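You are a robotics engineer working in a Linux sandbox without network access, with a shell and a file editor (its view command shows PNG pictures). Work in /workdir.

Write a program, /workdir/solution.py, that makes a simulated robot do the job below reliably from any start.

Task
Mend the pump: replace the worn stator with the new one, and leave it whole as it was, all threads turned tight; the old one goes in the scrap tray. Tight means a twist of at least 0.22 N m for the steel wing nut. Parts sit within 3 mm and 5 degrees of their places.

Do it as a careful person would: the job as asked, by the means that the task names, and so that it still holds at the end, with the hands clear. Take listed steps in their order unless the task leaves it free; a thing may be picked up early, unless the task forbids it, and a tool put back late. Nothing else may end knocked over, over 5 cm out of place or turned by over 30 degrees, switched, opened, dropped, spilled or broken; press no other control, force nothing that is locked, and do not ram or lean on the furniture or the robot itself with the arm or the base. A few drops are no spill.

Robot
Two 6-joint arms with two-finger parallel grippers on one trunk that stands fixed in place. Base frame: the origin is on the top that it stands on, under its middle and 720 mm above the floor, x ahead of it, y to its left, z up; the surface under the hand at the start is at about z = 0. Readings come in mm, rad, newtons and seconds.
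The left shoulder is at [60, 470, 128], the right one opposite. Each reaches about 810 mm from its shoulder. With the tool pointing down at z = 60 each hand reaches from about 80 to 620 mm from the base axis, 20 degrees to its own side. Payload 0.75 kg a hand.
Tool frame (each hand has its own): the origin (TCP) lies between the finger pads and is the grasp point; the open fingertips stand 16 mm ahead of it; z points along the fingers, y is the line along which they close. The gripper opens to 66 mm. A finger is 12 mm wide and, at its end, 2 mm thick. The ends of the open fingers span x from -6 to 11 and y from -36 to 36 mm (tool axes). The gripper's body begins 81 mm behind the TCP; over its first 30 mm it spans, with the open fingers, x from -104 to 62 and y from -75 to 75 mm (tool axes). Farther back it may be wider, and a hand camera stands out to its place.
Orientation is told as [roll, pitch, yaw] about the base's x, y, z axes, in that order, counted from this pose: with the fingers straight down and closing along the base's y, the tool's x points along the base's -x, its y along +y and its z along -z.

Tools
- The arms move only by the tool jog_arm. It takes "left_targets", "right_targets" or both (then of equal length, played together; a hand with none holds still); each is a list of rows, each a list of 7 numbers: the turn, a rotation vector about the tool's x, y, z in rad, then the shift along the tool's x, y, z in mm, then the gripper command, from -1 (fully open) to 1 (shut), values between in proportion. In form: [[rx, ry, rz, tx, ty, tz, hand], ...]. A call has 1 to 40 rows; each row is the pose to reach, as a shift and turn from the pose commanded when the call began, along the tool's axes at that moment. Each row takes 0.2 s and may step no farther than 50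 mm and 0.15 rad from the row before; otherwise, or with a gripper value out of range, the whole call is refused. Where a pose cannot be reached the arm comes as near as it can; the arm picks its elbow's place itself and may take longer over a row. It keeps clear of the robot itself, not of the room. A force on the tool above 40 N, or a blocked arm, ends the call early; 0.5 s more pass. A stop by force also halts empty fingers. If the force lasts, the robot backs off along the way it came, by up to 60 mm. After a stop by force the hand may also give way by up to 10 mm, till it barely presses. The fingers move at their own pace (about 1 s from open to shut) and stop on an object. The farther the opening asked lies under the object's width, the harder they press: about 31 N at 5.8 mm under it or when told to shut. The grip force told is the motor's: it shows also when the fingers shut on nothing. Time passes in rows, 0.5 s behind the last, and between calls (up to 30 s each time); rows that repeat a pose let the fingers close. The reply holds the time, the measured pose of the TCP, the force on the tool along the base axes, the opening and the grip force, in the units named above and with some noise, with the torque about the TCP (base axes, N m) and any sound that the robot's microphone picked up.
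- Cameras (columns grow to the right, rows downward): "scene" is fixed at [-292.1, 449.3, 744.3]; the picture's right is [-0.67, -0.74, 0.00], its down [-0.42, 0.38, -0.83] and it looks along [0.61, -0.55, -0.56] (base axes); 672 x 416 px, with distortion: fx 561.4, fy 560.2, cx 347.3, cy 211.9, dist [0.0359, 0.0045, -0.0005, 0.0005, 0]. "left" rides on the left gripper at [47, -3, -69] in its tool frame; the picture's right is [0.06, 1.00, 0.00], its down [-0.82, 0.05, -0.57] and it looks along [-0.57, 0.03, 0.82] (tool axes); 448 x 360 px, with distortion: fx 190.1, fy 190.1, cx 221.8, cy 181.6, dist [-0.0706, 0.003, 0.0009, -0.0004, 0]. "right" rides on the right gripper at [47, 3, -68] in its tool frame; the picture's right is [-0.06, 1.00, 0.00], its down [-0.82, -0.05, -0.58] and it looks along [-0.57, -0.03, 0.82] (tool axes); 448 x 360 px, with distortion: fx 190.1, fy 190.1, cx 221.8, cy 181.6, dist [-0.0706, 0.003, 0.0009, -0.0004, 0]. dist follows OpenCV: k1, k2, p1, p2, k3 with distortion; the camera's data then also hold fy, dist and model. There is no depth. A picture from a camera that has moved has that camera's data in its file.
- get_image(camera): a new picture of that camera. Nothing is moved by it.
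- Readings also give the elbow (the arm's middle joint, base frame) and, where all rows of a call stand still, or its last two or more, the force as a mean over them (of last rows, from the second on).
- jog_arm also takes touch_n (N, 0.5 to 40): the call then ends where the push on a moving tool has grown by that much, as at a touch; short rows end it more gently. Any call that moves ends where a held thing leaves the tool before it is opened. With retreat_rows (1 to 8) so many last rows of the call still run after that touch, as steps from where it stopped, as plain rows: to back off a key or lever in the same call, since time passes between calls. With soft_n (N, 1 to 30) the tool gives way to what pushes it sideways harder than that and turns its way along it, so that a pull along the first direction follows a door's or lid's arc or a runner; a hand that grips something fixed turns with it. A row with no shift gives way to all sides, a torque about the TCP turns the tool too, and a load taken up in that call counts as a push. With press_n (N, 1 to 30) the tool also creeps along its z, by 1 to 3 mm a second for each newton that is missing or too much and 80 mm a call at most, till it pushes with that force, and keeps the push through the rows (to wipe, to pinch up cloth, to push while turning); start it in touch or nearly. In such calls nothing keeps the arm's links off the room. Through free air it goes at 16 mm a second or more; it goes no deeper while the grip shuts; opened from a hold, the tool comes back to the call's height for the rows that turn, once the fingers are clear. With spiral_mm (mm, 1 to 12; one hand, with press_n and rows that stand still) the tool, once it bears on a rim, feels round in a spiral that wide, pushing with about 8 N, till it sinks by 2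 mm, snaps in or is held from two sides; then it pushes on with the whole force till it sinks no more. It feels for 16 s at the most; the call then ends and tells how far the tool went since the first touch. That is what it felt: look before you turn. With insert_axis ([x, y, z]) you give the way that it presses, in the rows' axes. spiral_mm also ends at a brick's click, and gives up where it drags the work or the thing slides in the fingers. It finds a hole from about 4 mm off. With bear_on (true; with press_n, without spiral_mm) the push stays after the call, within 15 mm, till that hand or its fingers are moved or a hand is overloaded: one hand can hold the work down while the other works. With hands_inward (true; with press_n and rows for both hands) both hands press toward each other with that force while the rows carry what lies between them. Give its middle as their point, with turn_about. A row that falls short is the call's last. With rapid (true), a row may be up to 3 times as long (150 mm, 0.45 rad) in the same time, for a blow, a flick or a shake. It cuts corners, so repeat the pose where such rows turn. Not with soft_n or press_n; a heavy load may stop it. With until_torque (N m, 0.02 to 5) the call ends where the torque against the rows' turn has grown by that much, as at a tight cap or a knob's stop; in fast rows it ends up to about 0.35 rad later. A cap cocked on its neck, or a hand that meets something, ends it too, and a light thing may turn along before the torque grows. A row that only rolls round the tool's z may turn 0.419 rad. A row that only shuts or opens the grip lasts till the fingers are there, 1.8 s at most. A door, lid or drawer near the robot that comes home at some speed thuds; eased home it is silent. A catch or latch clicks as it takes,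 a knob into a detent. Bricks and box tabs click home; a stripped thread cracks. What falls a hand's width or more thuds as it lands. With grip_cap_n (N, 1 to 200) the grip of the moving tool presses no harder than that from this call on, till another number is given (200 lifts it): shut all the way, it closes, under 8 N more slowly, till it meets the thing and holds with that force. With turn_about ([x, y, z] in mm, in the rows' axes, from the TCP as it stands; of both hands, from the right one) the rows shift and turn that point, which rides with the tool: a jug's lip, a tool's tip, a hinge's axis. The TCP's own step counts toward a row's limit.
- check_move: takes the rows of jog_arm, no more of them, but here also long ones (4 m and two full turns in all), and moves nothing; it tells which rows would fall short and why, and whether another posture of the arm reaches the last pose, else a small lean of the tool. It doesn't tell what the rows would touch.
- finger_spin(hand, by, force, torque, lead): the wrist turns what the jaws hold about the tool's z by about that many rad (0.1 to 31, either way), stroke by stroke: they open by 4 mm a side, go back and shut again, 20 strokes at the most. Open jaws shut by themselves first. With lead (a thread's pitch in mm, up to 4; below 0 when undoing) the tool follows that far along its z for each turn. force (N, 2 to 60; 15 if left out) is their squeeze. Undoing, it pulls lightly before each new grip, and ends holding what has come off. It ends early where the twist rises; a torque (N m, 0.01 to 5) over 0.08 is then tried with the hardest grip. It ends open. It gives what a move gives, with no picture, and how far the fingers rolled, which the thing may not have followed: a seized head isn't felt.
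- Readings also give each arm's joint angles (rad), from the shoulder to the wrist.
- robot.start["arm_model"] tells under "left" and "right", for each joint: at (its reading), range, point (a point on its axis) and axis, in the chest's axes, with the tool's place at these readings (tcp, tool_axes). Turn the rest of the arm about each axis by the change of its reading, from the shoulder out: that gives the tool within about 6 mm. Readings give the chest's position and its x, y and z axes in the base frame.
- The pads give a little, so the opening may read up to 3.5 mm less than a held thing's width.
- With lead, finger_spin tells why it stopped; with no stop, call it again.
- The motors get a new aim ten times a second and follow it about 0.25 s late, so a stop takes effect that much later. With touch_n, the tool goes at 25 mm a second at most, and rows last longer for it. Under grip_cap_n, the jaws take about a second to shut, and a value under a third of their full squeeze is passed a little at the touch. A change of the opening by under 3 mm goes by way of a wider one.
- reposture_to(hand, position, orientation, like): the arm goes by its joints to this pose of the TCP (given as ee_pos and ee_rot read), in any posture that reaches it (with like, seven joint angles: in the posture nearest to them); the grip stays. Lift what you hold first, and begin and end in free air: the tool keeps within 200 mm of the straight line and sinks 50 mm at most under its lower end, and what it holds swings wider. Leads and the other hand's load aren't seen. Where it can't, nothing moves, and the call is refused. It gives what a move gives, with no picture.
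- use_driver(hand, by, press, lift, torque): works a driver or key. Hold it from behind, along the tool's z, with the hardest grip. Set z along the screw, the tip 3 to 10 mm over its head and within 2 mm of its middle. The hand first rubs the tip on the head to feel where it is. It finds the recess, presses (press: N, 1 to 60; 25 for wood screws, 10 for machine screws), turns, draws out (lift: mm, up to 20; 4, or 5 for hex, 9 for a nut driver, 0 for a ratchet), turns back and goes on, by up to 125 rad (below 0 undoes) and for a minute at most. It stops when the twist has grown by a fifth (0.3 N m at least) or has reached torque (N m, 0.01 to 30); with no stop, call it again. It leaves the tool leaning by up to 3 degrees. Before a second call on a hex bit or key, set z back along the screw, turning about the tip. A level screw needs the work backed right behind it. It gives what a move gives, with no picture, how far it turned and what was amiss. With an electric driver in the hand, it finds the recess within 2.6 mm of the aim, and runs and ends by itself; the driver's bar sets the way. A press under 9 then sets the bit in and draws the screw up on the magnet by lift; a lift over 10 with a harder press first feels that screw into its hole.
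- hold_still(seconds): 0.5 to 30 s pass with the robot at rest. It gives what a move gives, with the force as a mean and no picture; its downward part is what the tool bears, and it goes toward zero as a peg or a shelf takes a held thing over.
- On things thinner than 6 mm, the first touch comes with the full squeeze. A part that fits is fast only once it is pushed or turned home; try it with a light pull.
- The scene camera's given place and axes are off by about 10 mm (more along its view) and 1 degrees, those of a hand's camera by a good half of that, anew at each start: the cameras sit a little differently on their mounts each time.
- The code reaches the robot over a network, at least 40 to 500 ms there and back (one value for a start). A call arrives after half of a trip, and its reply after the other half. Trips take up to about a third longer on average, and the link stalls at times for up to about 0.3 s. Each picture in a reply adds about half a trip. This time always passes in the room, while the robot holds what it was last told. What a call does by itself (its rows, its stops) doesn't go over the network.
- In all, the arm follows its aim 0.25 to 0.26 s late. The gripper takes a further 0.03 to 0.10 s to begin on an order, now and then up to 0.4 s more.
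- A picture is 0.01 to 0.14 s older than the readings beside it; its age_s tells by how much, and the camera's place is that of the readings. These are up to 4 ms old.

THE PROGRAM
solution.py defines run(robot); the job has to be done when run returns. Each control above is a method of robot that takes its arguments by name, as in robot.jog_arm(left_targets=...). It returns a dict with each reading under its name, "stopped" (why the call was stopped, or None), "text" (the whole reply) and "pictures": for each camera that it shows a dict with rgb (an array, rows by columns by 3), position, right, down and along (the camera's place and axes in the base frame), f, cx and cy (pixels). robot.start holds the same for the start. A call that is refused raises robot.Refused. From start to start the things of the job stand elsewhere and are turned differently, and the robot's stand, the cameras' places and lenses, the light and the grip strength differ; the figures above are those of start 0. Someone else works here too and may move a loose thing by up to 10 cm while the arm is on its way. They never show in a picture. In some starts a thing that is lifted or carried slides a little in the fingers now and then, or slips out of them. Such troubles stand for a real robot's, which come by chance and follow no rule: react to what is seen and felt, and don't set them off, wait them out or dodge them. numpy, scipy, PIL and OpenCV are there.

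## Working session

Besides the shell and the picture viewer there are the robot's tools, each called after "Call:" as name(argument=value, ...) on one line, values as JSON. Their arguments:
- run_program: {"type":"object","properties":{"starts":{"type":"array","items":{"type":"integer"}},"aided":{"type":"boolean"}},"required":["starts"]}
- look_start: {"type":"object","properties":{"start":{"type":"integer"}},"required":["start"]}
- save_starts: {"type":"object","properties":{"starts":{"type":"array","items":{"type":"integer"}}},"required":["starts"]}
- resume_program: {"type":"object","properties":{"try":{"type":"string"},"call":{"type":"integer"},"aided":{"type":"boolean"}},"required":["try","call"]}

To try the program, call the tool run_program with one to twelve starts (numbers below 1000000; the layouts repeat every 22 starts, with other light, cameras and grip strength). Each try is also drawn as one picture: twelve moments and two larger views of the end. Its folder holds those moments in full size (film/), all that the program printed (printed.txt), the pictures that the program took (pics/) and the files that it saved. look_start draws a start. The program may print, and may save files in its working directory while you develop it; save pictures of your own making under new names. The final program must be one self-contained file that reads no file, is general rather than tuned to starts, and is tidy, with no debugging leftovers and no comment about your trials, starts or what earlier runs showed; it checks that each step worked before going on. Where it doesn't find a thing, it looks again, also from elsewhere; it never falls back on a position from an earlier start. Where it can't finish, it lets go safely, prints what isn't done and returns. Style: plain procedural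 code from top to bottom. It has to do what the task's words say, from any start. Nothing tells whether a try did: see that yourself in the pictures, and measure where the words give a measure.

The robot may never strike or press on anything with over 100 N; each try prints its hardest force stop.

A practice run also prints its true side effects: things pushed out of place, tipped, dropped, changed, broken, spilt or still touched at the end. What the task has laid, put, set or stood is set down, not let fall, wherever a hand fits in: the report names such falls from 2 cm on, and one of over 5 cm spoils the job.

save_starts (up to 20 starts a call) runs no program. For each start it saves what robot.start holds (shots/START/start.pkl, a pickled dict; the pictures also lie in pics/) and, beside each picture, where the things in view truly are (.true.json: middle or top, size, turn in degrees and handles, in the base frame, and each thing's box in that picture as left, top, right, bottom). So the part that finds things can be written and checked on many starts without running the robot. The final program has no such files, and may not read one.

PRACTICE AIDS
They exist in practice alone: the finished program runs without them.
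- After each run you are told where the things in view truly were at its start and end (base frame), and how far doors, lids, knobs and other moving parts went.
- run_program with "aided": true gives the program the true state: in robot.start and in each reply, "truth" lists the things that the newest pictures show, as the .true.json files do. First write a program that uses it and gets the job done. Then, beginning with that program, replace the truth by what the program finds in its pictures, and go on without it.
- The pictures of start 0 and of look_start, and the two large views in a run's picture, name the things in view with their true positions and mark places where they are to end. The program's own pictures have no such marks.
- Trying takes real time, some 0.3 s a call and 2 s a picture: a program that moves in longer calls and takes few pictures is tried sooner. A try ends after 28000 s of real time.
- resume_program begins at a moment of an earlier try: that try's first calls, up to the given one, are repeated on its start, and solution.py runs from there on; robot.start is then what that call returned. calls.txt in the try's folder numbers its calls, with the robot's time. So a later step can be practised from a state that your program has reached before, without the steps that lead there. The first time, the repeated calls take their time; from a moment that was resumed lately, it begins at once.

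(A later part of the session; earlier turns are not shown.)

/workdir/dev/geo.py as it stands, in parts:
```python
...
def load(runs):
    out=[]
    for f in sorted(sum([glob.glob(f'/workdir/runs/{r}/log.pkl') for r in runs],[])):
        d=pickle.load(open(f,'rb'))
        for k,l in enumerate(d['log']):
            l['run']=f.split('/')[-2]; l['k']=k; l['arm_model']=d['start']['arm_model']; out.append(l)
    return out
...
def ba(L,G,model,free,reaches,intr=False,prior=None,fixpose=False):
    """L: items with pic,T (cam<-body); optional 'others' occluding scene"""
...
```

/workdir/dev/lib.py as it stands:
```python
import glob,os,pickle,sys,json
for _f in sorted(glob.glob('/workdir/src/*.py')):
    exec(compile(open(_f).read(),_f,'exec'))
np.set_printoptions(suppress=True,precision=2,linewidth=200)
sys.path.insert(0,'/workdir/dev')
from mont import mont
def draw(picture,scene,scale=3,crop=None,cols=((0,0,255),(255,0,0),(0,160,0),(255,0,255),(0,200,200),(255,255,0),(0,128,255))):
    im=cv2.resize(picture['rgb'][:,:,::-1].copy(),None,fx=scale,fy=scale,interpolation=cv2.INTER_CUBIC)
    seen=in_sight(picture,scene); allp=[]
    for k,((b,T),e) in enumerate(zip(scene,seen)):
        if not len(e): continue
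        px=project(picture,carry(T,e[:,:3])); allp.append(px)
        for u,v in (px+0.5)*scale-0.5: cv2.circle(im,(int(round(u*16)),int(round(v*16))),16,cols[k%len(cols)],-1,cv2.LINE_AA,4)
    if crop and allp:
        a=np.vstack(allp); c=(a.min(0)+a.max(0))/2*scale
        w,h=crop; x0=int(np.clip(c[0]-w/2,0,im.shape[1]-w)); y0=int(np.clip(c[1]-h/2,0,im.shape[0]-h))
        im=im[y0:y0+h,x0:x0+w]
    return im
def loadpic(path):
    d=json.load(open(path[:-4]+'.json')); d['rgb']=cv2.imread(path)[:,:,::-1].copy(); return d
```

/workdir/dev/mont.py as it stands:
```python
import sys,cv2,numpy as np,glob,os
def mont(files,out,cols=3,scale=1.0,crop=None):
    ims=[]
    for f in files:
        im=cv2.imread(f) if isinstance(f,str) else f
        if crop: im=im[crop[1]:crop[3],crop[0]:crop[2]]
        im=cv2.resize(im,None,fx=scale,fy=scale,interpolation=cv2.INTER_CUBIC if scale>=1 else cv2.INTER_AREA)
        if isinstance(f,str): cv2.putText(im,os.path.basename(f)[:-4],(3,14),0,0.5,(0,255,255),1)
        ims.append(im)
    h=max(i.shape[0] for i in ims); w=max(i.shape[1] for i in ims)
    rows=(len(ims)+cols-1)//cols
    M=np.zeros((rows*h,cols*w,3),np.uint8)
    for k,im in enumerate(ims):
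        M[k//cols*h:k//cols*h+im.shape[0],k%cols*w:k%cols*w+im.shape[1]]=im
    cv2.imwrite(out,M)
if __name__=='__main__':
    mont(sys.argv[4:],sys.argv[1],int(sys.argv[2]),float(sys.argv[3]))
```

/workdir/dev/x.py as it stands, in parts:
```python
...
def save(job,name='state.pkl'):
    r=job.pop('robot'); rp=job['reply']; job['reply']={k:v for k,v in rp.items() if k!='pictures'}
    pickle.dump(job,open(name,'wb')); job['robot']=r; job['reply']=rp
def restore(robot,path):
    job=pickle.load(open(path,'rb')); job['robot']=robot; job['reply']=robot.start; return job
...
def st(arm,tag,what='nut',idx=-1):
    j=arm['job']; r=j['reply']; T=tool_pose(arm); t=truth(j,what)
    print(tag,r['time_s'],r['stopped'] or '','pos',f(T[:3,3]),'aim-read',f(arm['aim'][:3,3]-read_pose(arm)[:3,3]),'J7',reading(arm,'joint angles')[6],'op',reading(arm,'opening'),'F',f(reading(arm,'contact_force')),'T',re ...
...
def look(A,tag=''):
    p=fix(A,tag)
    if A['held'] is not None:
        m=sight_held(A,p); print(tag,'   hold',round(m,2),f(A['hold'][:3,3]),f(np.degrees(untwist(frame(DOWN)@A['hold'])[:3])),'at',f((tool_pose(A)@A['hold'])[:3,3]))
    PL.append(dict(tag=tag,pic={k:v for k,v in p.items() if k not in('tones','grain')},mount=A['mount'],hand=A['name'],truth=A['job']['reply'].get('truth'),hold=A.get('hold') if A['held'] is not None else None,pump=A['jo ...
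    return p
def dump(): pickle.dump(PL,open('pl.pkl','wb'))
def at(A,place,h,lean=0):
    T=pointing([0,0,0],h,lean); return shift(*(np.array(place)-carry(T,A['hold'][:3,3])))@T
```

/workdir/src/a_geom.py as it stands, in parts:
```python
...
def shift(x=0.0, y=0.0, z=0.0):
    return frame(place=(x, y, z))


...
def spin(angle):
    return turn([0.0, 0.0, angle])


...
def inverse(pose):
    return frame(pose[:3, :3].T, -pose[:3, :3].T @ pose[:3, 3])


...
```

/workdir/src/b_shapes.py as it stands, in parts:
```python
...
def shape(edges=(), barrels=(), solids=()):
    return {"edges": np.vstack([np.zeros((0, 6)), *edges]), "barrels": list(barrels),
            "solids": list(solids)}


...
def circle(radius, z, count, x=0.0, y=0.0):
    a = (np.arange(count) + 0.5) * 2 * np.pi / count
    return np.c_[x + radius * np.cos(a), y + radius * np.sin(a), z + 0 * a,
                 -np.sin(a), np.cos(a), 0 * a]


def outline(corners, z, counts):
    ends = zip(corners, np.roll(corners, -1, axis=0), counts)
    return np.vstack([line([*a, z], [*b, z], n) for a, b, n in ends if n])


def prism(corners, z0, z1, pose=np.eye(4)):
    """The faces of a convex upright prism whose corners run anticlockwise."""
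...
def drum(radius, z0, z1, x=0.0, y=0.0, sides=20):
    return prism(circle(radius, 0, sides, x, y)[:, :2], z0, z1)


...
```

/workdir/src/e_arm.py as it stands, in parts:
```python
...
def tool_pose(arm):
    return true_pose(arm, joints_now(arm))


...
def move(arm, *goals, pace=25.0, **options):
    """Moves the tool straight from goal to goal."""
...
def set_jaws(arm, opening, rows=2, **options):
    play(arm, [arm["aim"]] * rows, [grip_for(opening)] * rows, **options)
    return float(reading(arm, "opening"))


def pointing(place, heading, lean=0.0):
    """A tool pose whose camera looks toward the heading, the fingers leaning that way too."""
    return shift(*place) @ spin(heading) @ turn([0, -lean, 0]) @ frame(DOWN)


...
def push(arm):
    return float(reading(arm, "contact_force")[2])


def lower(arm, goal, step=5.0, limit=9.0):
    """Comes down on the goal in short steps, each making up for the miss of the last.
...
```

```bash
cd /workdir; cut -c1-190 runs/017_start0/printed.txt | head -60;  python3 dev/mont.py /tmp/m.png 5 0.8 $(ls runs/017_start0/pics/*right.png | tail -n +2)
```

```text
before_flange fix r 0.82 surprise [0.3, -0.2, -0.1] [-1.1, -1.2, 0.2]
before_flange fix r 0.81 surprise [-0.1, 0.0, -0.1] [0.7, 1.1, 0.1]
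before_flange fix r 0.81 surprise [-0.0, 0.1, -0.0] [0.2, 0.0, 0.1]
hover_flange fix r 0.78 surprise [-0.0, -0.1, 0.1] [-0.8, -0.3, 0.1]
grip True (0.6878925213244126, np.float64(-2.2678858040212617))
gripped 284.5  pos [280.3, -0.6, 168.2] aim-read [-0.4, -2.4, -2.7] J7 1.1 op 31.2 F [0.2, 2.1, 4.0] T -0.03 ([277.0, 0.0, 154.0], -90.0, 0)
gripped_flange fix r 0.86 surprise [-0.2, 0.3, -0.1] [0.8, 0.6, -0.3]
gripped_flange    hold 0.66 [3.3, 0.4, 39.7] [0.9, -0.2, 0.1] at [277.4, -0.1, 128.3]
 up138.0 286.0  pos [280.5, -0.9, 169.7] aim-read [-0.4, -1.8, 5.4] J7 1.1 op 31.2 F [-1.0, 0.4, -5.5] T -0.1 ([276.0, -1.0, 155.0], -90.0, 0)
 up150.0 287.0  pos [279.3, -1.9, 190.8] aim-read [0.5, -0.5, 4.3] J7 1.098 op 31.2 F [-2.1, -3.4, -3.1] T -0.05 ([275.0, -2.0, 176.0], -90.0, 0)
lifted_flange fix r 0.86 surprise [-0.0, 0.1, -0.1] [0.3, 0.3, -0.0]
lifted_flange    hold 0.67 [3.4, 0.3, 39.7] [0.8, -0.2, 0.1] at [276.0, -1.6, 151.1]
lifted_flange fix r 0.87 surprise [-0.1, 0.1, -0.0] [0.5, 0.2, -0.1]
lifted_flange    hold 0.65 [3.2, 0.4, 39.7] [0.9, -0.3, 0.2] at [276.9, -0.7, 159.2]
carry_flange fix r 0.15 surprise [-3.3, 6.6, -8.6] [-13.6, -11.2, -10.2]
carry_flange    hold 0.68 [3.0, 0.3, 39.5] [0.9, -1.0, 0.0] at [189.9, 1.3, 149.6]
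carry_flange fix r 0.9 surprise [-0.0, -0.1, 0.1] [0.1, 0.3, 0.6]
carry_flange    hold 0.62 [3.2, 0.4, 39.4] [0.9, -1.0, 0.2] at [137.8, 1.0, 101.1]
carry_flange fix r 0.71 surprise [2.6, -1.5, 1.9] [-3.1, -4.7, -1.0]
carry_flange    hold 0.68 [3.2, 0.4, 39.3] [1.0, -1.1, 0.2] at [136.3, -2.5, 26.2]
left above 5.05194885146765 10.1
down 304.6  pos [135.1, 6.6, 38.3] aim-read [3.0, -1.7, -10.2] J7 -0.173 op 31.2 F [-2.4, -4.9, 10.1] T -0.2 ([136.0, 7.0, 26.0], -2.0, 0)
[134.7, 3.8, -1.0]
parked_flange fix r 0.0 surprise [0.0, 0.0, 0.0] [0.0, -0.0, 0.0]
[([136.0, 7.0, 26.0], -2.0, 0)]
parked_flange fix r 0.81 surprise [-0.2, 0.2, -0.4] [-0.5, -0.6, 0.9]
before_ring fix r 0.81 surprise [-0.8, 0.4, -0.4] [0.4, 1.6, -0.3]
before_ring fix r 0.8 surprise [-0.1, 0.1, -0.1] [0.4, 0.4, -0.1]
before_ring fix r 0.83 surprise [-0.3, -0.1, 0.0] [-0.3, 0.6, -0.1]
hover_ring fix r 0.82 surprise [0.0, -0.0, 0.1] [-0.4, -0.0, -0.3]
grip True (1.1120356722384803, np.float64(-2.7428313597823717))
gripped 330.8  pos [279.1, 0.7, 136.3] aim-read [-1.4, -1.8, 6.2] J7 1.103 op 50.8 F [1.5, 3.7, 0.5] T -0.03 ([276.0, 0.0, 122.0], -90.0, 0)
gripped_ring fix r 0.81 surprise [0.0, 0.0, -0.1] [0.1, 0.1, 0.2]
gripped_ring    hold 0.64 [2.8, -0.0, 19.7] [0.4, -0.0, 0.1] at [276.2, 0.6, 116.8]
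 up126.0 332.3  pos [279.4, -0.7, 139.1] aim-read [-1.0, -1.2, 12.9] J7 1.1 op 50.8 F [2.8, 3.2, -3.6] T -0.07 ([276.0, -1.0, 125.0], -90.0, 0)
 up138.0 333.3  pos [278.9, -2.3, 157.1] aim-read [-0.2, 0.7, 13.6] J7 1.096 op 50.8 F [-0.6, -0.2, -2.0] T -0.05 ([276.0, -3.0, 143.0], -90.0, 0)
 up150.0 334.3  pos [280.1, 0.2, 173.9] aim-read [-0.6, 0.2, 9.3] J7 1.096 op 50.8 F [-1.0, -2.0, -1.6] T 0.0 ([277.0, 0.0, 160.0], -90.0, 1)
lifted_ring fix r 0.88 surprise [-0.0, 0.0, 0.0] [-0.1, -0.2, 0.2]
lifted_ring    hold 0.62 [2.9, -0.0, 19.6] [0.3, 0.1, 0.1] at [277.3, 0.2, 154.4]
lifted_ring fix r 0.86 surprise [-0.1, -0.0, -0.0] [-0.2, 0.0, 0.2]
lifted_ring    hold 0.62 [2.9, -0.0, 19.6] [0.4, 0.2, 0.1] at [277.1, -0.9, 160.3]
carry_ring fix r 0.81 surprise [-0.2, 0.1, -0.1] [-0.7, -0.3, -0.5]
carry_ring    hold 0.61 [2.8, -0.0, 19.6] [0.4, 0.2, 0.1] at [374.6, -63.6, 141.0]
carry_ring fix r 0.92 surprise [-0.1, -0.2, 0.0] [-1.1, -0.1, -0.0]
carry_ring    hold 0.56 [2.8, 0.0, 19.7] [0.4, 0.2, 0.1] at [413.0, -85.8, 103.3]
carry_ring fix r 0.0 surprise [0.0, 0.0, 0.0] [0.0, -0.0, 0.0]
carry_ring    hold 0.58 [2.8, 0.0, 19.6] [0.4, 0.2, 0.1] at [414.9, -86.4, 30.0]
left above 7.60363696109556 8.5
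down 347.7  pos [415.6, -88.4, 21.2] aim-read [-0.8, -1.2, -10.5] J7 -0.789 op 50.8 F [-3.9, -4.9, 8.5] T -0.01 ([416.0, -91.0, 6.0], 1.0, 0)
[415.6, -91.2, 1.6]
parked_ring fix r 0.8 surprise [-0.0, 0.1, 0.1] [-0.1, -0.2, -0.9]
[([415.0, -91.0, 6.0], 0.0, 0)]
parked_ring fix r 0.86 surprise [0.2, 0.1, -0.1] [-0.2, 0.3, -0.8]
before_old fix r 0.86 surprise [-0.1, -0.0, -0.1] [0.2, 0.1, 0.2]
before_old fix r 0.81 surprise [0.1, -0.0, -0.1] [0.1, -0.2, 0.2]
before_old fix r 0.85 surprise [-0.0, -0.0, 0.0] [0.1, 0.2, -0.3]
hover_old fix r 0.84 surprise [0.0, 0.1, 0.0] [0.1, 0.7, 0.0]
grip True (0.9770273166960397, np.float64(0.39123196648976943))
gripped 372.6  pos [277.3, 2.3, 116.9] aim-read [-2.9, -1.3, 9.9] J7 -0.091 op 51.3 F [0.2, 0.9, 0.8] T -0.02 ([276.0, -1.0, 80.0], -90.0, 0)
gripped_old fix r 0.87 surprise [0.1, 0.1, 0.2] [0.1, -0.3, -0.3]
```

View /tmp/m.png

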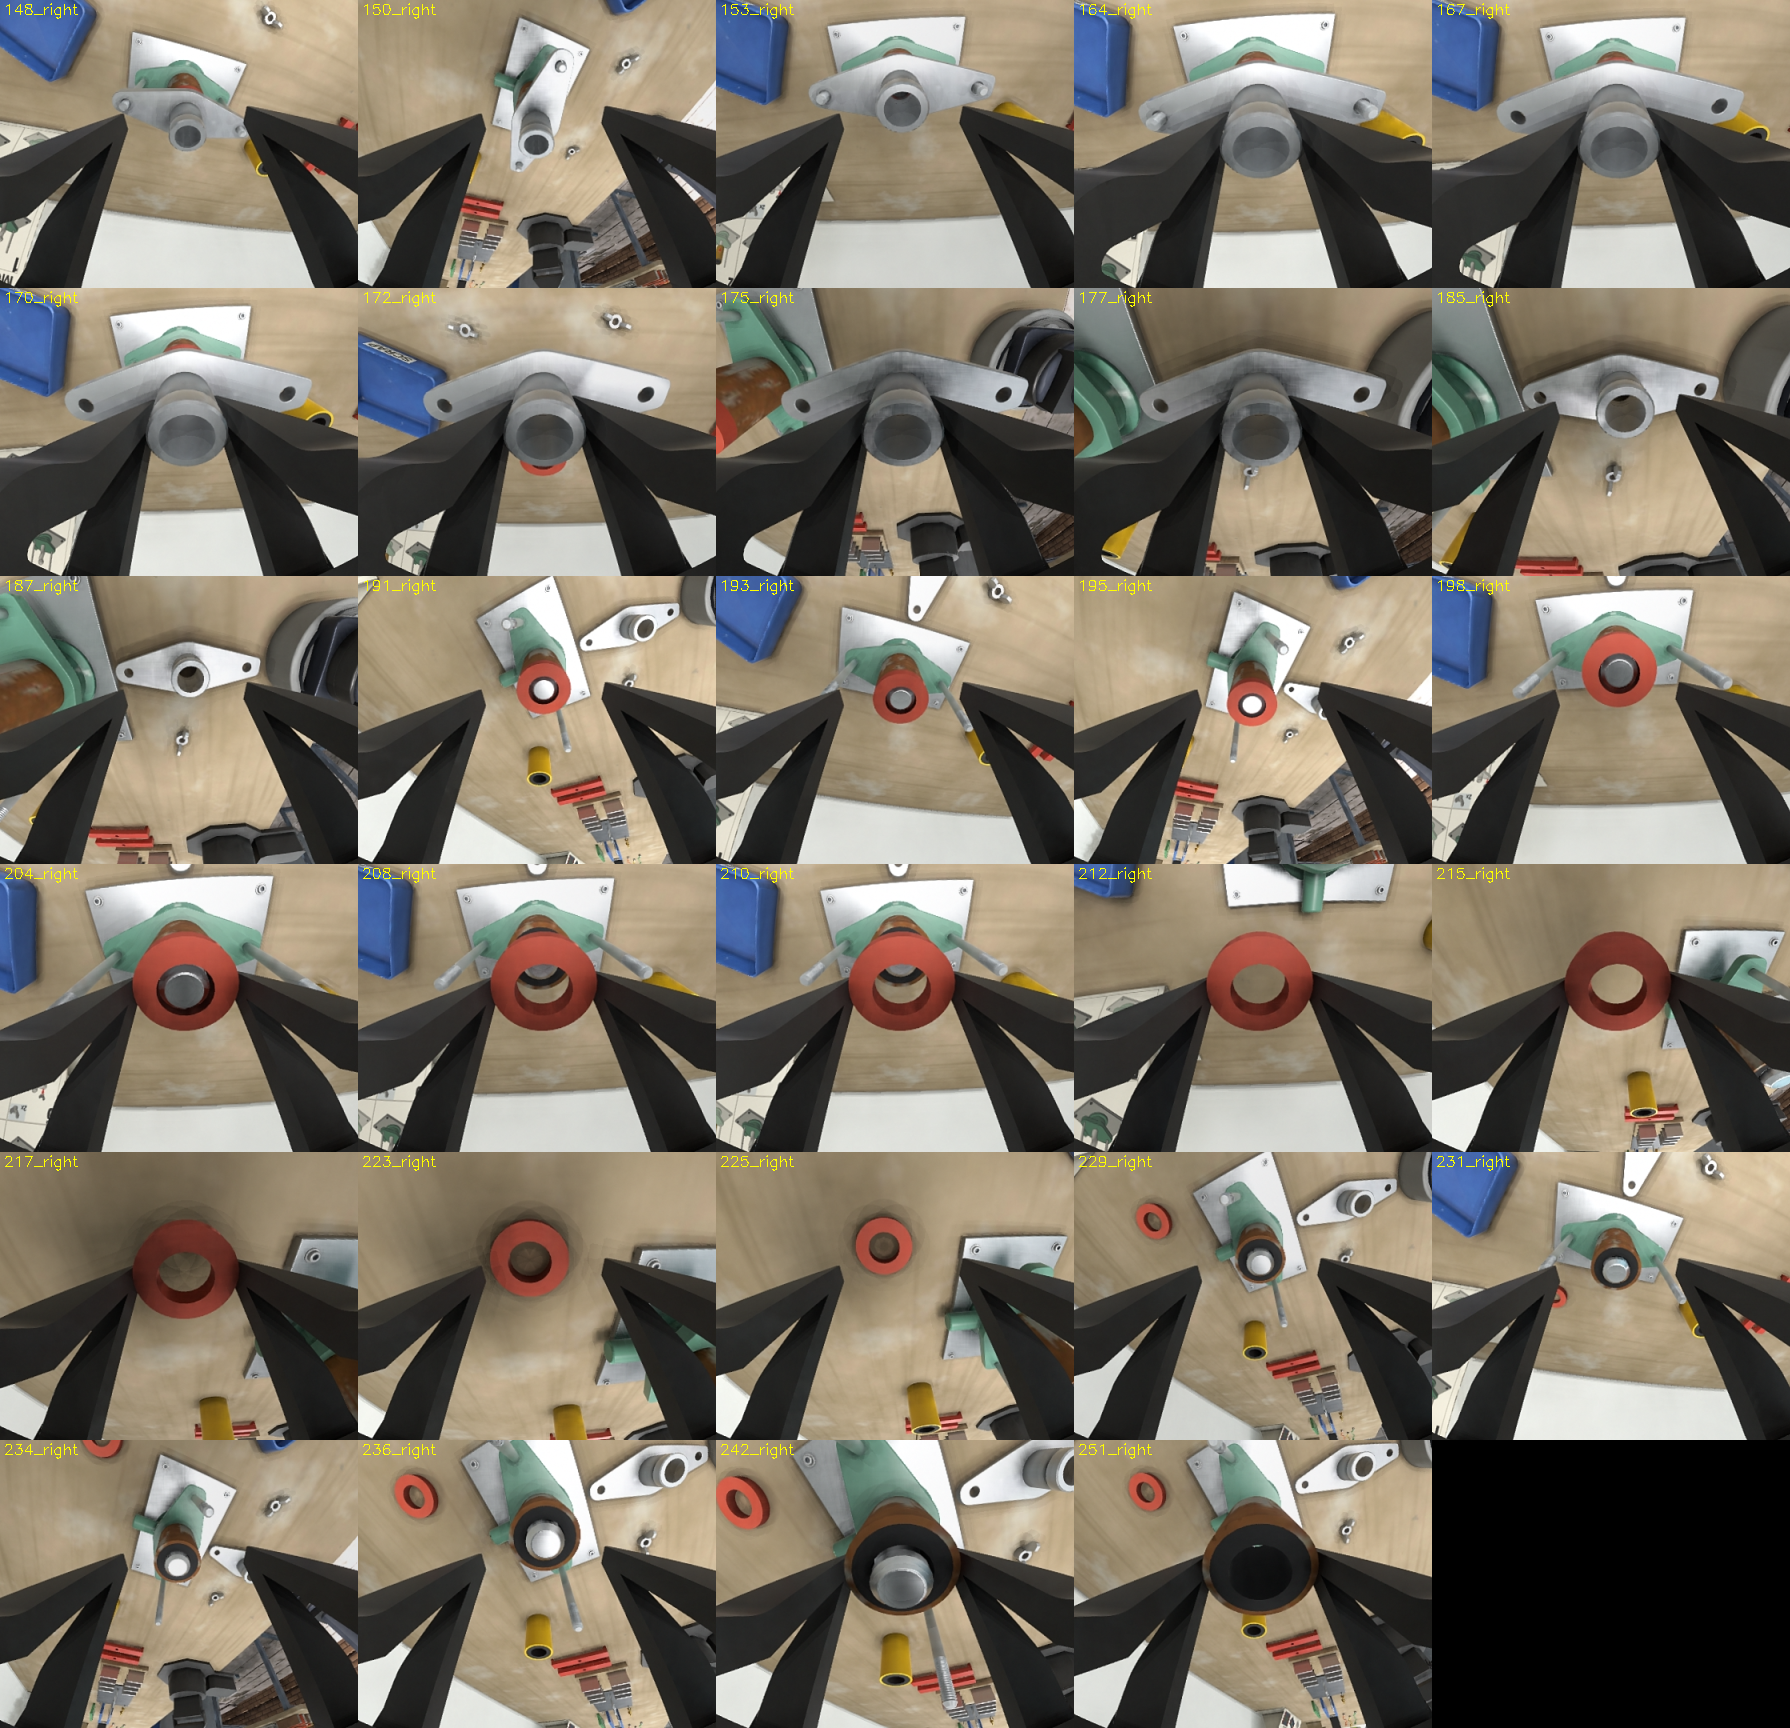

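```bash
cd /workdir && tail -1 runs/017_start0/calls.txt
cat > solution.py <<'E'
exec(open('/workdir/dev/x.py').read())
def run(robot):
    job=restore(robot,'/workdir/runs/017_start0/state_old.pkl'); P=job['pump'][:3,3]
    L,R=job['arms']['left'],job['arms']['right']; A=R
    h=1.2; spot=np.array([219,-249,4.])
    move(A,at(A,P+[-75,-10,138],h),at(A,P+[-75,-110,130],h)); look(A,'carry_old')
    move(A,at(A,spot+[0,0,90],h)); look(A,'tray'); move(A,at(A,spot+[0,0,25],h)); look(A,'tray')
    print('left above',lower(A,at(A,spot+[0,0,-6],h),limit=3),push(A)); st(A,'down','worn')
    job['parts']['old']['pose']=tool_pose(A)@A['hold']
    set_jaws(A,66,rows=1); A['held']=None
    move(A,shift(z=50)@tool_pose(A)); look(A,'tray')
    for d,h in (([10,30,200],1.2),([-30,60,250],0.3),([30,60,260],2.0)):
        move(A,pointing(spot+d,h)); look(A,'tray')
    for d,h in (([-5,-20,205],1.2),([-30,-10,205],0.3),([10,-40,215],2.0),([-50,-20,200],0.0),([10,-90,200],1.2),([-70,-60,200],0.7)):
        move(A,pointing(P+d,h)); look(A,'bare')
    move(A,pointing([220,-300,280],0))
    A=L; S=np.array([370,200,0])
    for d,h in (([-40,30,220],-0.8),([-20,20,170],-1.2),([-10,0,130],-0.5),([0,0,110],-1.2)):
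        move(A,pointing(S+d,h)); look(A,'new')
    save(job); dump()
E
```

```text
213 381.6 s get_image
```

Call:
resume_program(try="017_start0", call=213, aided=true)

```text
start 0: the program ran to its end; ended at 438 s after 39 calls; force stops 0; side effects: none; picture: runs/018_start0/film.png
truly, at the start (base frame, mm): new stator middle [370.0, 200.0, 36.0], turned -101.0 degrees; pump seal ring middle [277.0, 0.0, 122.0], turned -90.0 degrees; pump outlet flange middle [277.0, 0.0, 153.0], turned -90.0 degrees; steel wing nut middle [277.0, 62.0, 151.0], turned -90.0 degrees; steel wing nut middle [277.0, -62.0, 151.0], turned -90.0 degrees; worn stator middle [277.0, 0.0, 80.0], turned -90.0 degrees; scrap tray top [219.0, -249.0, 4.0], turned -120.0 degrees; scrap tray middle [219.0, -249.0, 20.0], turned -120.0 degrees; mould yoke middle [325.0, 369.0, 9.0], turned -90.0 degrees
truly, at the end (base frame, mm): new stator middle [370.0, 200.0, 36.0], turned -101.0 degrees; pump seal ring middle [415.0, -89.0, 6.0], turned 0.0 degrees; pump outlet flange middle [136.0, 9.0, 26.0], turned -2.0 degrees; steel wing nut middle [149.0, 99.0, 12.0], turned -113.0 degrees; steel wing nut middle [149.0, -100.0, 12.0], turned -113.0 degrees; worn stator middle [220.0, -250.0, 40.0], turned -93.0 degrees; scrap tray top [219.0, -249.0, 4.0], turned -120.0 degrees; mould yoke middle [325.0, 369.0, 9.0], turned -90.0 degrees; scrap tray middle [219.0, -249.0, 20.0], turned -120.0 degrees; pump leaflet middle [537.0, -417.0, 133.0], turned -88.0 degrees
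carry_old fix r 0.71 surprise [-0.0, -0.2, 0.1] [-0.4, 0.0, 0.1]
carry_old    hold 0.75 [2.1, -0.3, 72.2] [0.2, -0.7, -68.6] at [202.2, -107.3, 121.0]
tray fix r 0.8 surprise [-0.2, 0.2, -0.1] [-1.1, 1.0, -0.9]
tray    hold 0.72 [2.1, -0.3, 72.2] [0.2, -0.7, -68.6] at [217.3, -245.7, 91.9]
tray fix r 0.81 surprise [0.3, 0.1, 0.1] [-0.3, 0.7, -1.3]
tray    hold 0.73 [2.0, -0.3, 72.2] [0.2, -0.7, -68.6] at [219.8, -243.6, 33.0]
left above 5.600433187358192 11.1
down 392.7  pos [220.3, -246.6, 75.8] aim-read [-1.8, -4.8, -8.5] J7 -0.271 op 50.2 F [-1.9, -1.2, 11.1] T 0.14 ([220.0, -250.0, 40.0], -93.0, 0)
tray fix r 0.79 surprise [0.1, 0.1, 0.1] [0.5, 0.1, -0.6]
tray fix r 0.81 surprise [-0.2, -0.1, 0.1] [1.0, -0.5, 0.7]
tray fix r 0.86 surprise [-0.0, 0.0, -0.1] [0.1, -0.2, 0.1]
tray fix r 0.8 surprise [-0.1, 0.0, -0.1] [0.1, -0.0, 0.8]
bare fix r 0.87 surprise [-0.1, -0.0, 0.1] [-0.0, 0.1, 0.4]
bare fix r 0.81 surprise [-0.0, -0.0, -0.1] [0.0, 0.2, 0.3]
bare fix r 0.87 surprise [0.0, -0.0, 0.1] [0.2, -0.2, -0.2]
bare fix r 0.81 surprise [0.0, -0.0, 0.1] [-0.1, 0.6, 0.2]
bare fix r 0.82 surprise [0.1, -0.1, -0.0] [-0.3, -0.3, -0.3]
bare fix r 0.81 surprise [0.0, 0.0, -0.0] [0.2, 0.3, 0.2]
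new fix l 0.65 surprise [-0.0, -0.1, 0.1] [-3.1, -0.4, 0.1]
new fix l 0.0 surprise [0.0, 0.0, 0.0] [0.0, 0.0, 0.0]
new fix l 0.8 surprise [-0.0, 0.0, -0.2] [-1.8, 0.3, -2.1]
new fix l 0.0 surprise [0.0, 0.0, 0.0] [0.0, 0.0, 0.0]
```

```bash
cd /workdir;  python3 dev/mont.py /tmp/m.png 5 0.8 $(ls runs/018_start0/pics/*.png | tail -n +4)
```

```text
(no output)
```

View /tmp/m.png

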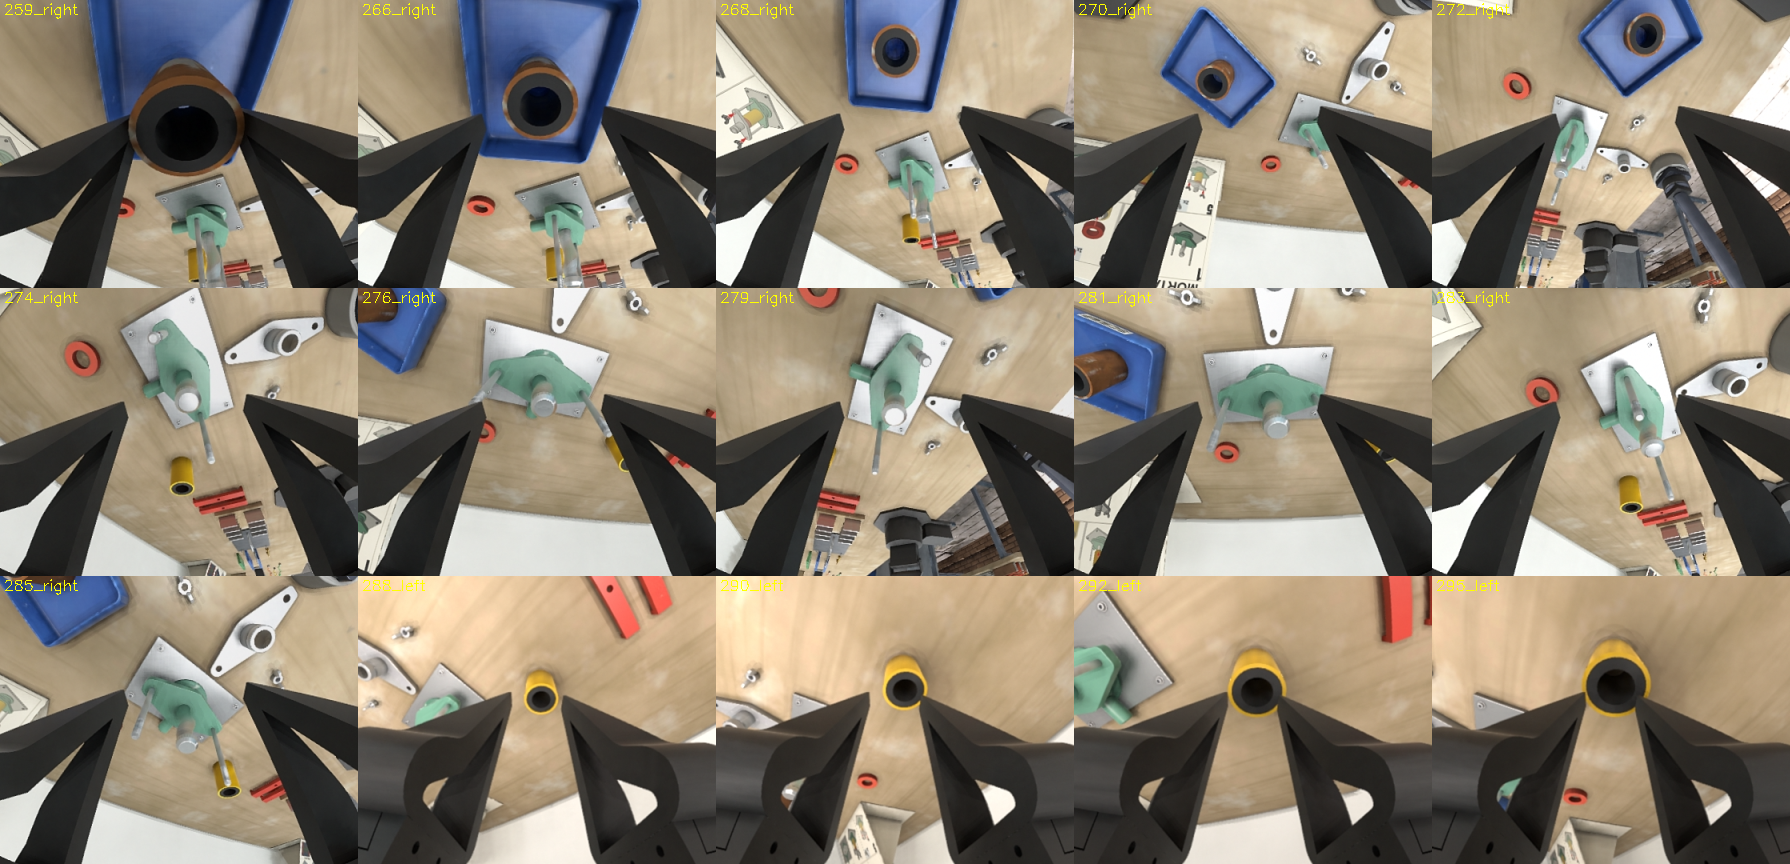

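```bash
cd /workdir && cat > /tmp/v.py <<'E'
exec(open('/workdir/dev/lib.py').read())
PL=pickle.load(open('runs/017_start0/pl.pkl','rb'))+pickle.load(open('runs/018_start0/pl.pkl','rb'))
for k,l in enumerate(PL): print(k,l['tag'],end='; ')
def crop(l,body,T,sc=4,sz=(600,600),ov=True):
    return draw(l['pic'],[(SHAPES[body],T)],sc,sz)
ims=[]
H=lambda l:inverse(l['mount'])@l['hold']
C=lambda l:inverse(l['pic']['camera'])
g=lambda t,i=0:[l for l in PL if l['tag']==t][i]
ims.append(draw(g('lifted_flange',1)['pic'],[(SHAPES['flange'],H(g('lifted_flange',1)))],3.5,(1200,600)))
ims.append(crop(g('lifted_ring'),'ring',H(g('lifted_ring'))))
ims.append(crop(g('lifted_old'),'stator',H(g('lifted_old')),3.5))
ims.append(crop(g('bare',3),'pump',C(g('bare',3))@g('bare')['pump'],3.5))
l=g('before_flange',1); ims.append(crop(l,'flange',C(l)@l['pump']@shift(z=128),3.5))
cv2.imwrite('/tmp/m.png',np.vstack([np.hstack(ims[:2]),np.hstack(ims[2:])]))
E
python3 /tmp/v.py
```

```text
0 before_flange; 1 before_flange; 2 before_flange; 3 hover_flange; 4 gripped_flange; 5 lifted_flange; 6 lifted_flange; 7 carry_flange; 8 carry_flange; 9 carry_flange; 10 parked_flange; 11 parked_flange; 12 before_ring; 13 before_ring; 14 before_ring; 15 hover_ring; 16 gripped_ring; 17 lifted_ring; 18 lifted_ring; 19 carry_ring; 20 carry_ring; 21 carry_ring; 22 parked_ring; 23 parked_ring; 24 before_old; 25 before_old; 26 before_old; 27 hover_old; 28 gripped_old; 29 lifted_old; 30 carry_old; 31 tray; 32 tray; 33 tray; 34 tray; 35 tray; 36 tray; 37 bare; 38 bare; 39 bare; 40 bare; 41 bare; 42 bare; 43 new; 44 new; 45 new; 46 new; 
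```

View /tmp/m.png

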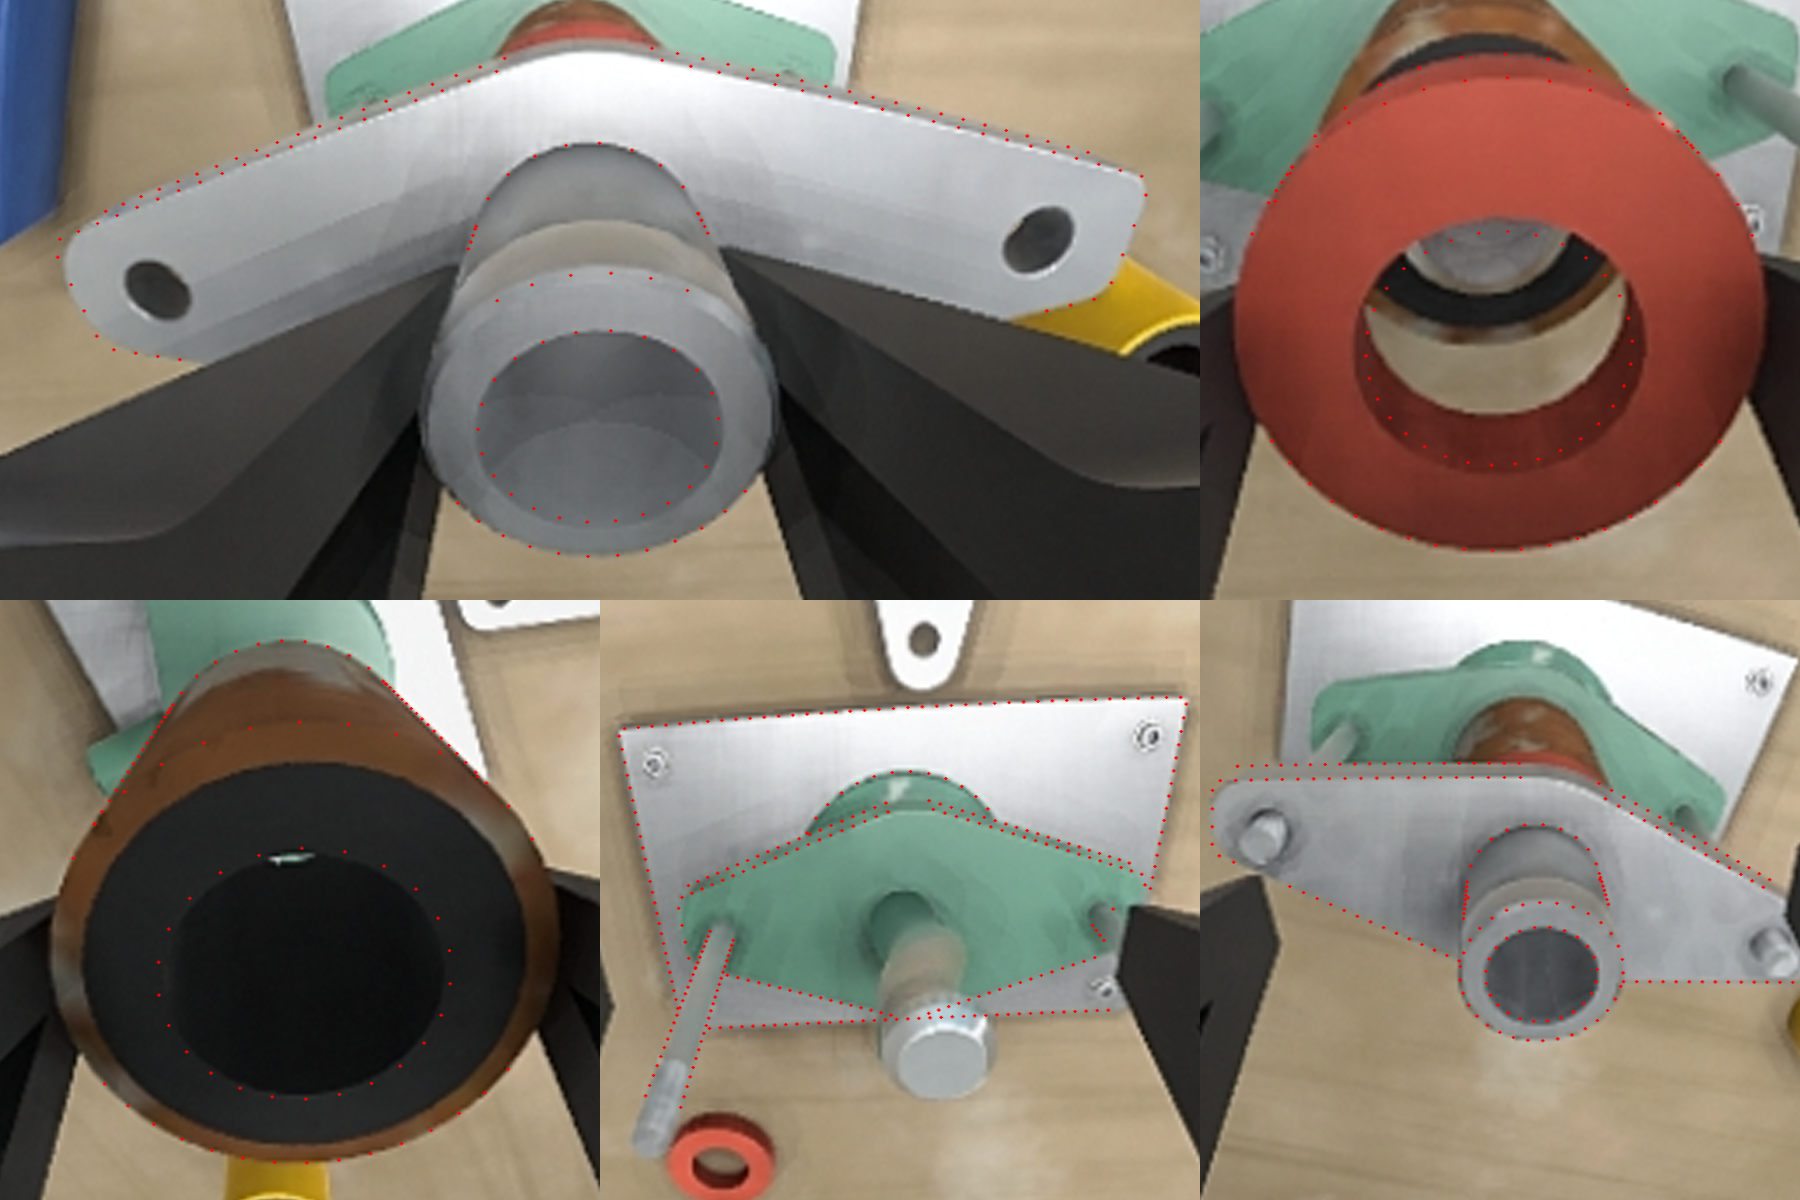

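```bash
cd /workdir && cat > dev/partfit.py <<'E'
exec(open('/workdir/dev/geo.py').read())
PL=pickle.load(open('runs/017_start0/pl.pkl','rb'))+pickle.load(open('runs/018_start0/pl.pkl','rb'))
H=lambda l:inverse(l['mount'])@l['hold']
C=lambda l:inverse(l['pic']['camera'])
tight=[1e-4]*3+[0.3,0.3,0.01]
def item(k,T,sig,others=()): return dict(pic=PL[k]['pic'],T=T,sig=sig,others=list(others),k=k)
def show(L,m,ks,sc=3.5,sz=(600,600)): return [draw(l['pic'],[(m,l['T'])],sc,sz) for l in L if l['k'] in ks]
pr=lambda G:print({k:round(float(v),2) for k,v in G.items()})
ims=[]
P=PL[0]['pump']
# ring
def ringm(g): return shape([circle(g['r0'],g['z0'],40),circle(g['r'],g['h'],48),circle(g['b'],g['h'],32)],[(0,0,g['r0'],1,11,4)],[drum(min(g['r'],g['r0']),g['z0'],g['h'])])
L=[item(k,C(PL[k])@P@shift(-0.5,0,116),tight) for k in (12,13,14,15,16)]+[item(k,H(PL[k]),[.01]*3+[1]*3) for k in range(17,22)]+[item(k,C(PL[k])@shift(415,-91,0),[.01]*3+[2,2,2]) for k in (22,23)]
G=ba(L,dict(r0=25.9,z0=0.1,r=25.9,h=12,b=14),ringm,['r0','r','h','b'],[3,2,1.5,1,1,1,1,1]); pr(G); ims+=show(L,ringm(G),(19,))
# stator
def stm(g): return shape([circle(g['r0'],0,40),circle(g['r'],g['h'],48),circle(g['l'],g['h'],48),circle(g['b'],g['h'],32)],[(0,0,g['rb'],2,70,18)],[drum(min(g['r'],g['r0'],g['rb']),0,g['h'])])
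L=[item(k,C(PL[k])@P@shift(-0.5,-0.5,44),tight) for k in (24,25,26,27,28)]+[item(k,H(PL[k]),[.01]*3+[1]*3) for k in range(29,33)]+[item(k,C(PL[k])@shift(220,-250,4),[.01]*3+[2,2,2]) for k in (33,34)]+[item(k,C(PL[k])@shift(370,200,0),[.02]*3+[3,3,3]) for k in (43,44,45,46)]
G=ba(L,dict(r0=25.8,rb=25.9,r=25.8,h=72,l=22.5,b=14),stm,['r0','rb','r','h','l','b'],[3,3,2,1.5,1,1,1,1,1]); pr(G); ims+=show(L,stm(G),(30,46))
# flange
def flo(g):
    half=np.array([[g['t2'],-g['y2']],[g['t'],-g['y']],[g['w'],-g['wr']],[g['w2'],0],[g['w'],g['wr']],[g['t'],g['y']],[g['t2'],g['y2']]]); return np.vstack([half,-half])
def flm(g):
    runs=[2,20,2,2,20,2,3]*2; o=flo(g)
    return shape([outline(o,g['z0'],runs),outline(o,g['z1'],runs),circle(g['s0'],g['z1'],24),circle(g['s1'],g['top'],32),circle(g['b'],g['top'],24),circle(g['s2'],g['bead'],24)]+[circle(g['hole'],g['z1'],16,0,y) for y in (-g['hy'],g['hy'])],
       [(0,0,g['s0'],14,30,8),(0,0,g['s3'],41,48,4)],[prism(o,g['z0'],g['z1']),drum(min(g['s0'],g['s1'],g['s2']),g['z1'],g['top'])])
L=[item(k,C(PL[k])@P@shift(0,0,128.1),tight,[(SHAPES['pump'],C(PL[k])@P)]) for k in (0,1,2,3,4)]+[item(k,H(PL[k]),[.02]*3+[1]*3) for k in range(5,10)]+[item(k,C(PL[k])@shift(136,7,0)@spin(np.radians(88)),[.03]*3+[3,3,3]) for k in (10,11,12,24,37,42)]
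G=dict(t2=4,y2=74.5,t=10,y=69,w=24.5,wr=9,w2=26,z0=0.3,z1=11.8,s0=15.8,s1=15.3,top=51,b=10.6,s2=16.5,bead=38,s3=17,hole=4.5,hy=62)
G=ba(L,G,flm,list(G),[3,3,2,2,1.5,1,1,1,1,1]); pr(G); ims+=[draw(l['pic'],[(flm(G),l['T'])],3.5,(1200,600)) for l in L if l['k']==6]+show(L,flm(G),(11,))
# rotor, rods
def rom(g):
    return shape([circle(g['r'],g['top'],24,g['x'],g['y'])]+[circle(g['rr'],g['rtop'],10,0,y) for y in (-62,62)],[(g['x'],g['y'],g['rb'],g['top']-9,g['top']-3,4)]+[(0,y,g['rod'],132,148,8) for y in (-62,62)],[drum(10,44,g['top'])]+[drum(2.5,44,g['rtop'],0,y) for y in (-62,62)])
L=[item(k,C(PL[k])@P,[1e-4]*3+[0.01]*3) for k in list(range(24,29))+list(range(37,43))]
G=dict(r=9.5,top=125,x=0,y=0,rb=12,rr=2.8,rtop=150.5,rod=4)
G=ba(L,G,rom,list(G),[4,3,3,2,2,1.5,1,1,1,1,1]); pr(G); ims+=show(L,rom(G),(27,37,41),4)
cv2.imwrite('/tmp/m.png',np.vstack([np.hstack(ims[:3]),np.hstack(ims[3:5]),np.hstack(ims[5:])]))
E
python3 dev/partfit.py | grep -v "^[0-9.]* median" 
```

```text
{'r0': 25.81, 'z0': 0.1, 'r': 25.81, 'h': 12.41, 'b': 14.3}
{'r0': 26.04, 'rb': 25.93, 'r': 25.91, 'h': 71.83, 'l': 22.64, 'b': 14.32}
{'t2': 4.33, 'y2': 74.53, 't': 9.4, 'y': 70.37, 'w': 25.44, 'wr': 4.68, 'w2': 25.86, 'z0': 13.2, 'z1': 13.19, 's0': 15.72, 's1': 14.74, 'top': 52.01, 'b': 10.71, 's2': 15.77, 'bead': 41.45, 's3': 15.75, 'hole': 4.59, 'hy': 61.1}
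{'r': 10.08, 'top': 125.66, 'x': -0.04, 'y': 0.04, 'rb': 13.44, 'rr': 2.5, 'rtop': 151.4, 'rod': 3.88}
```

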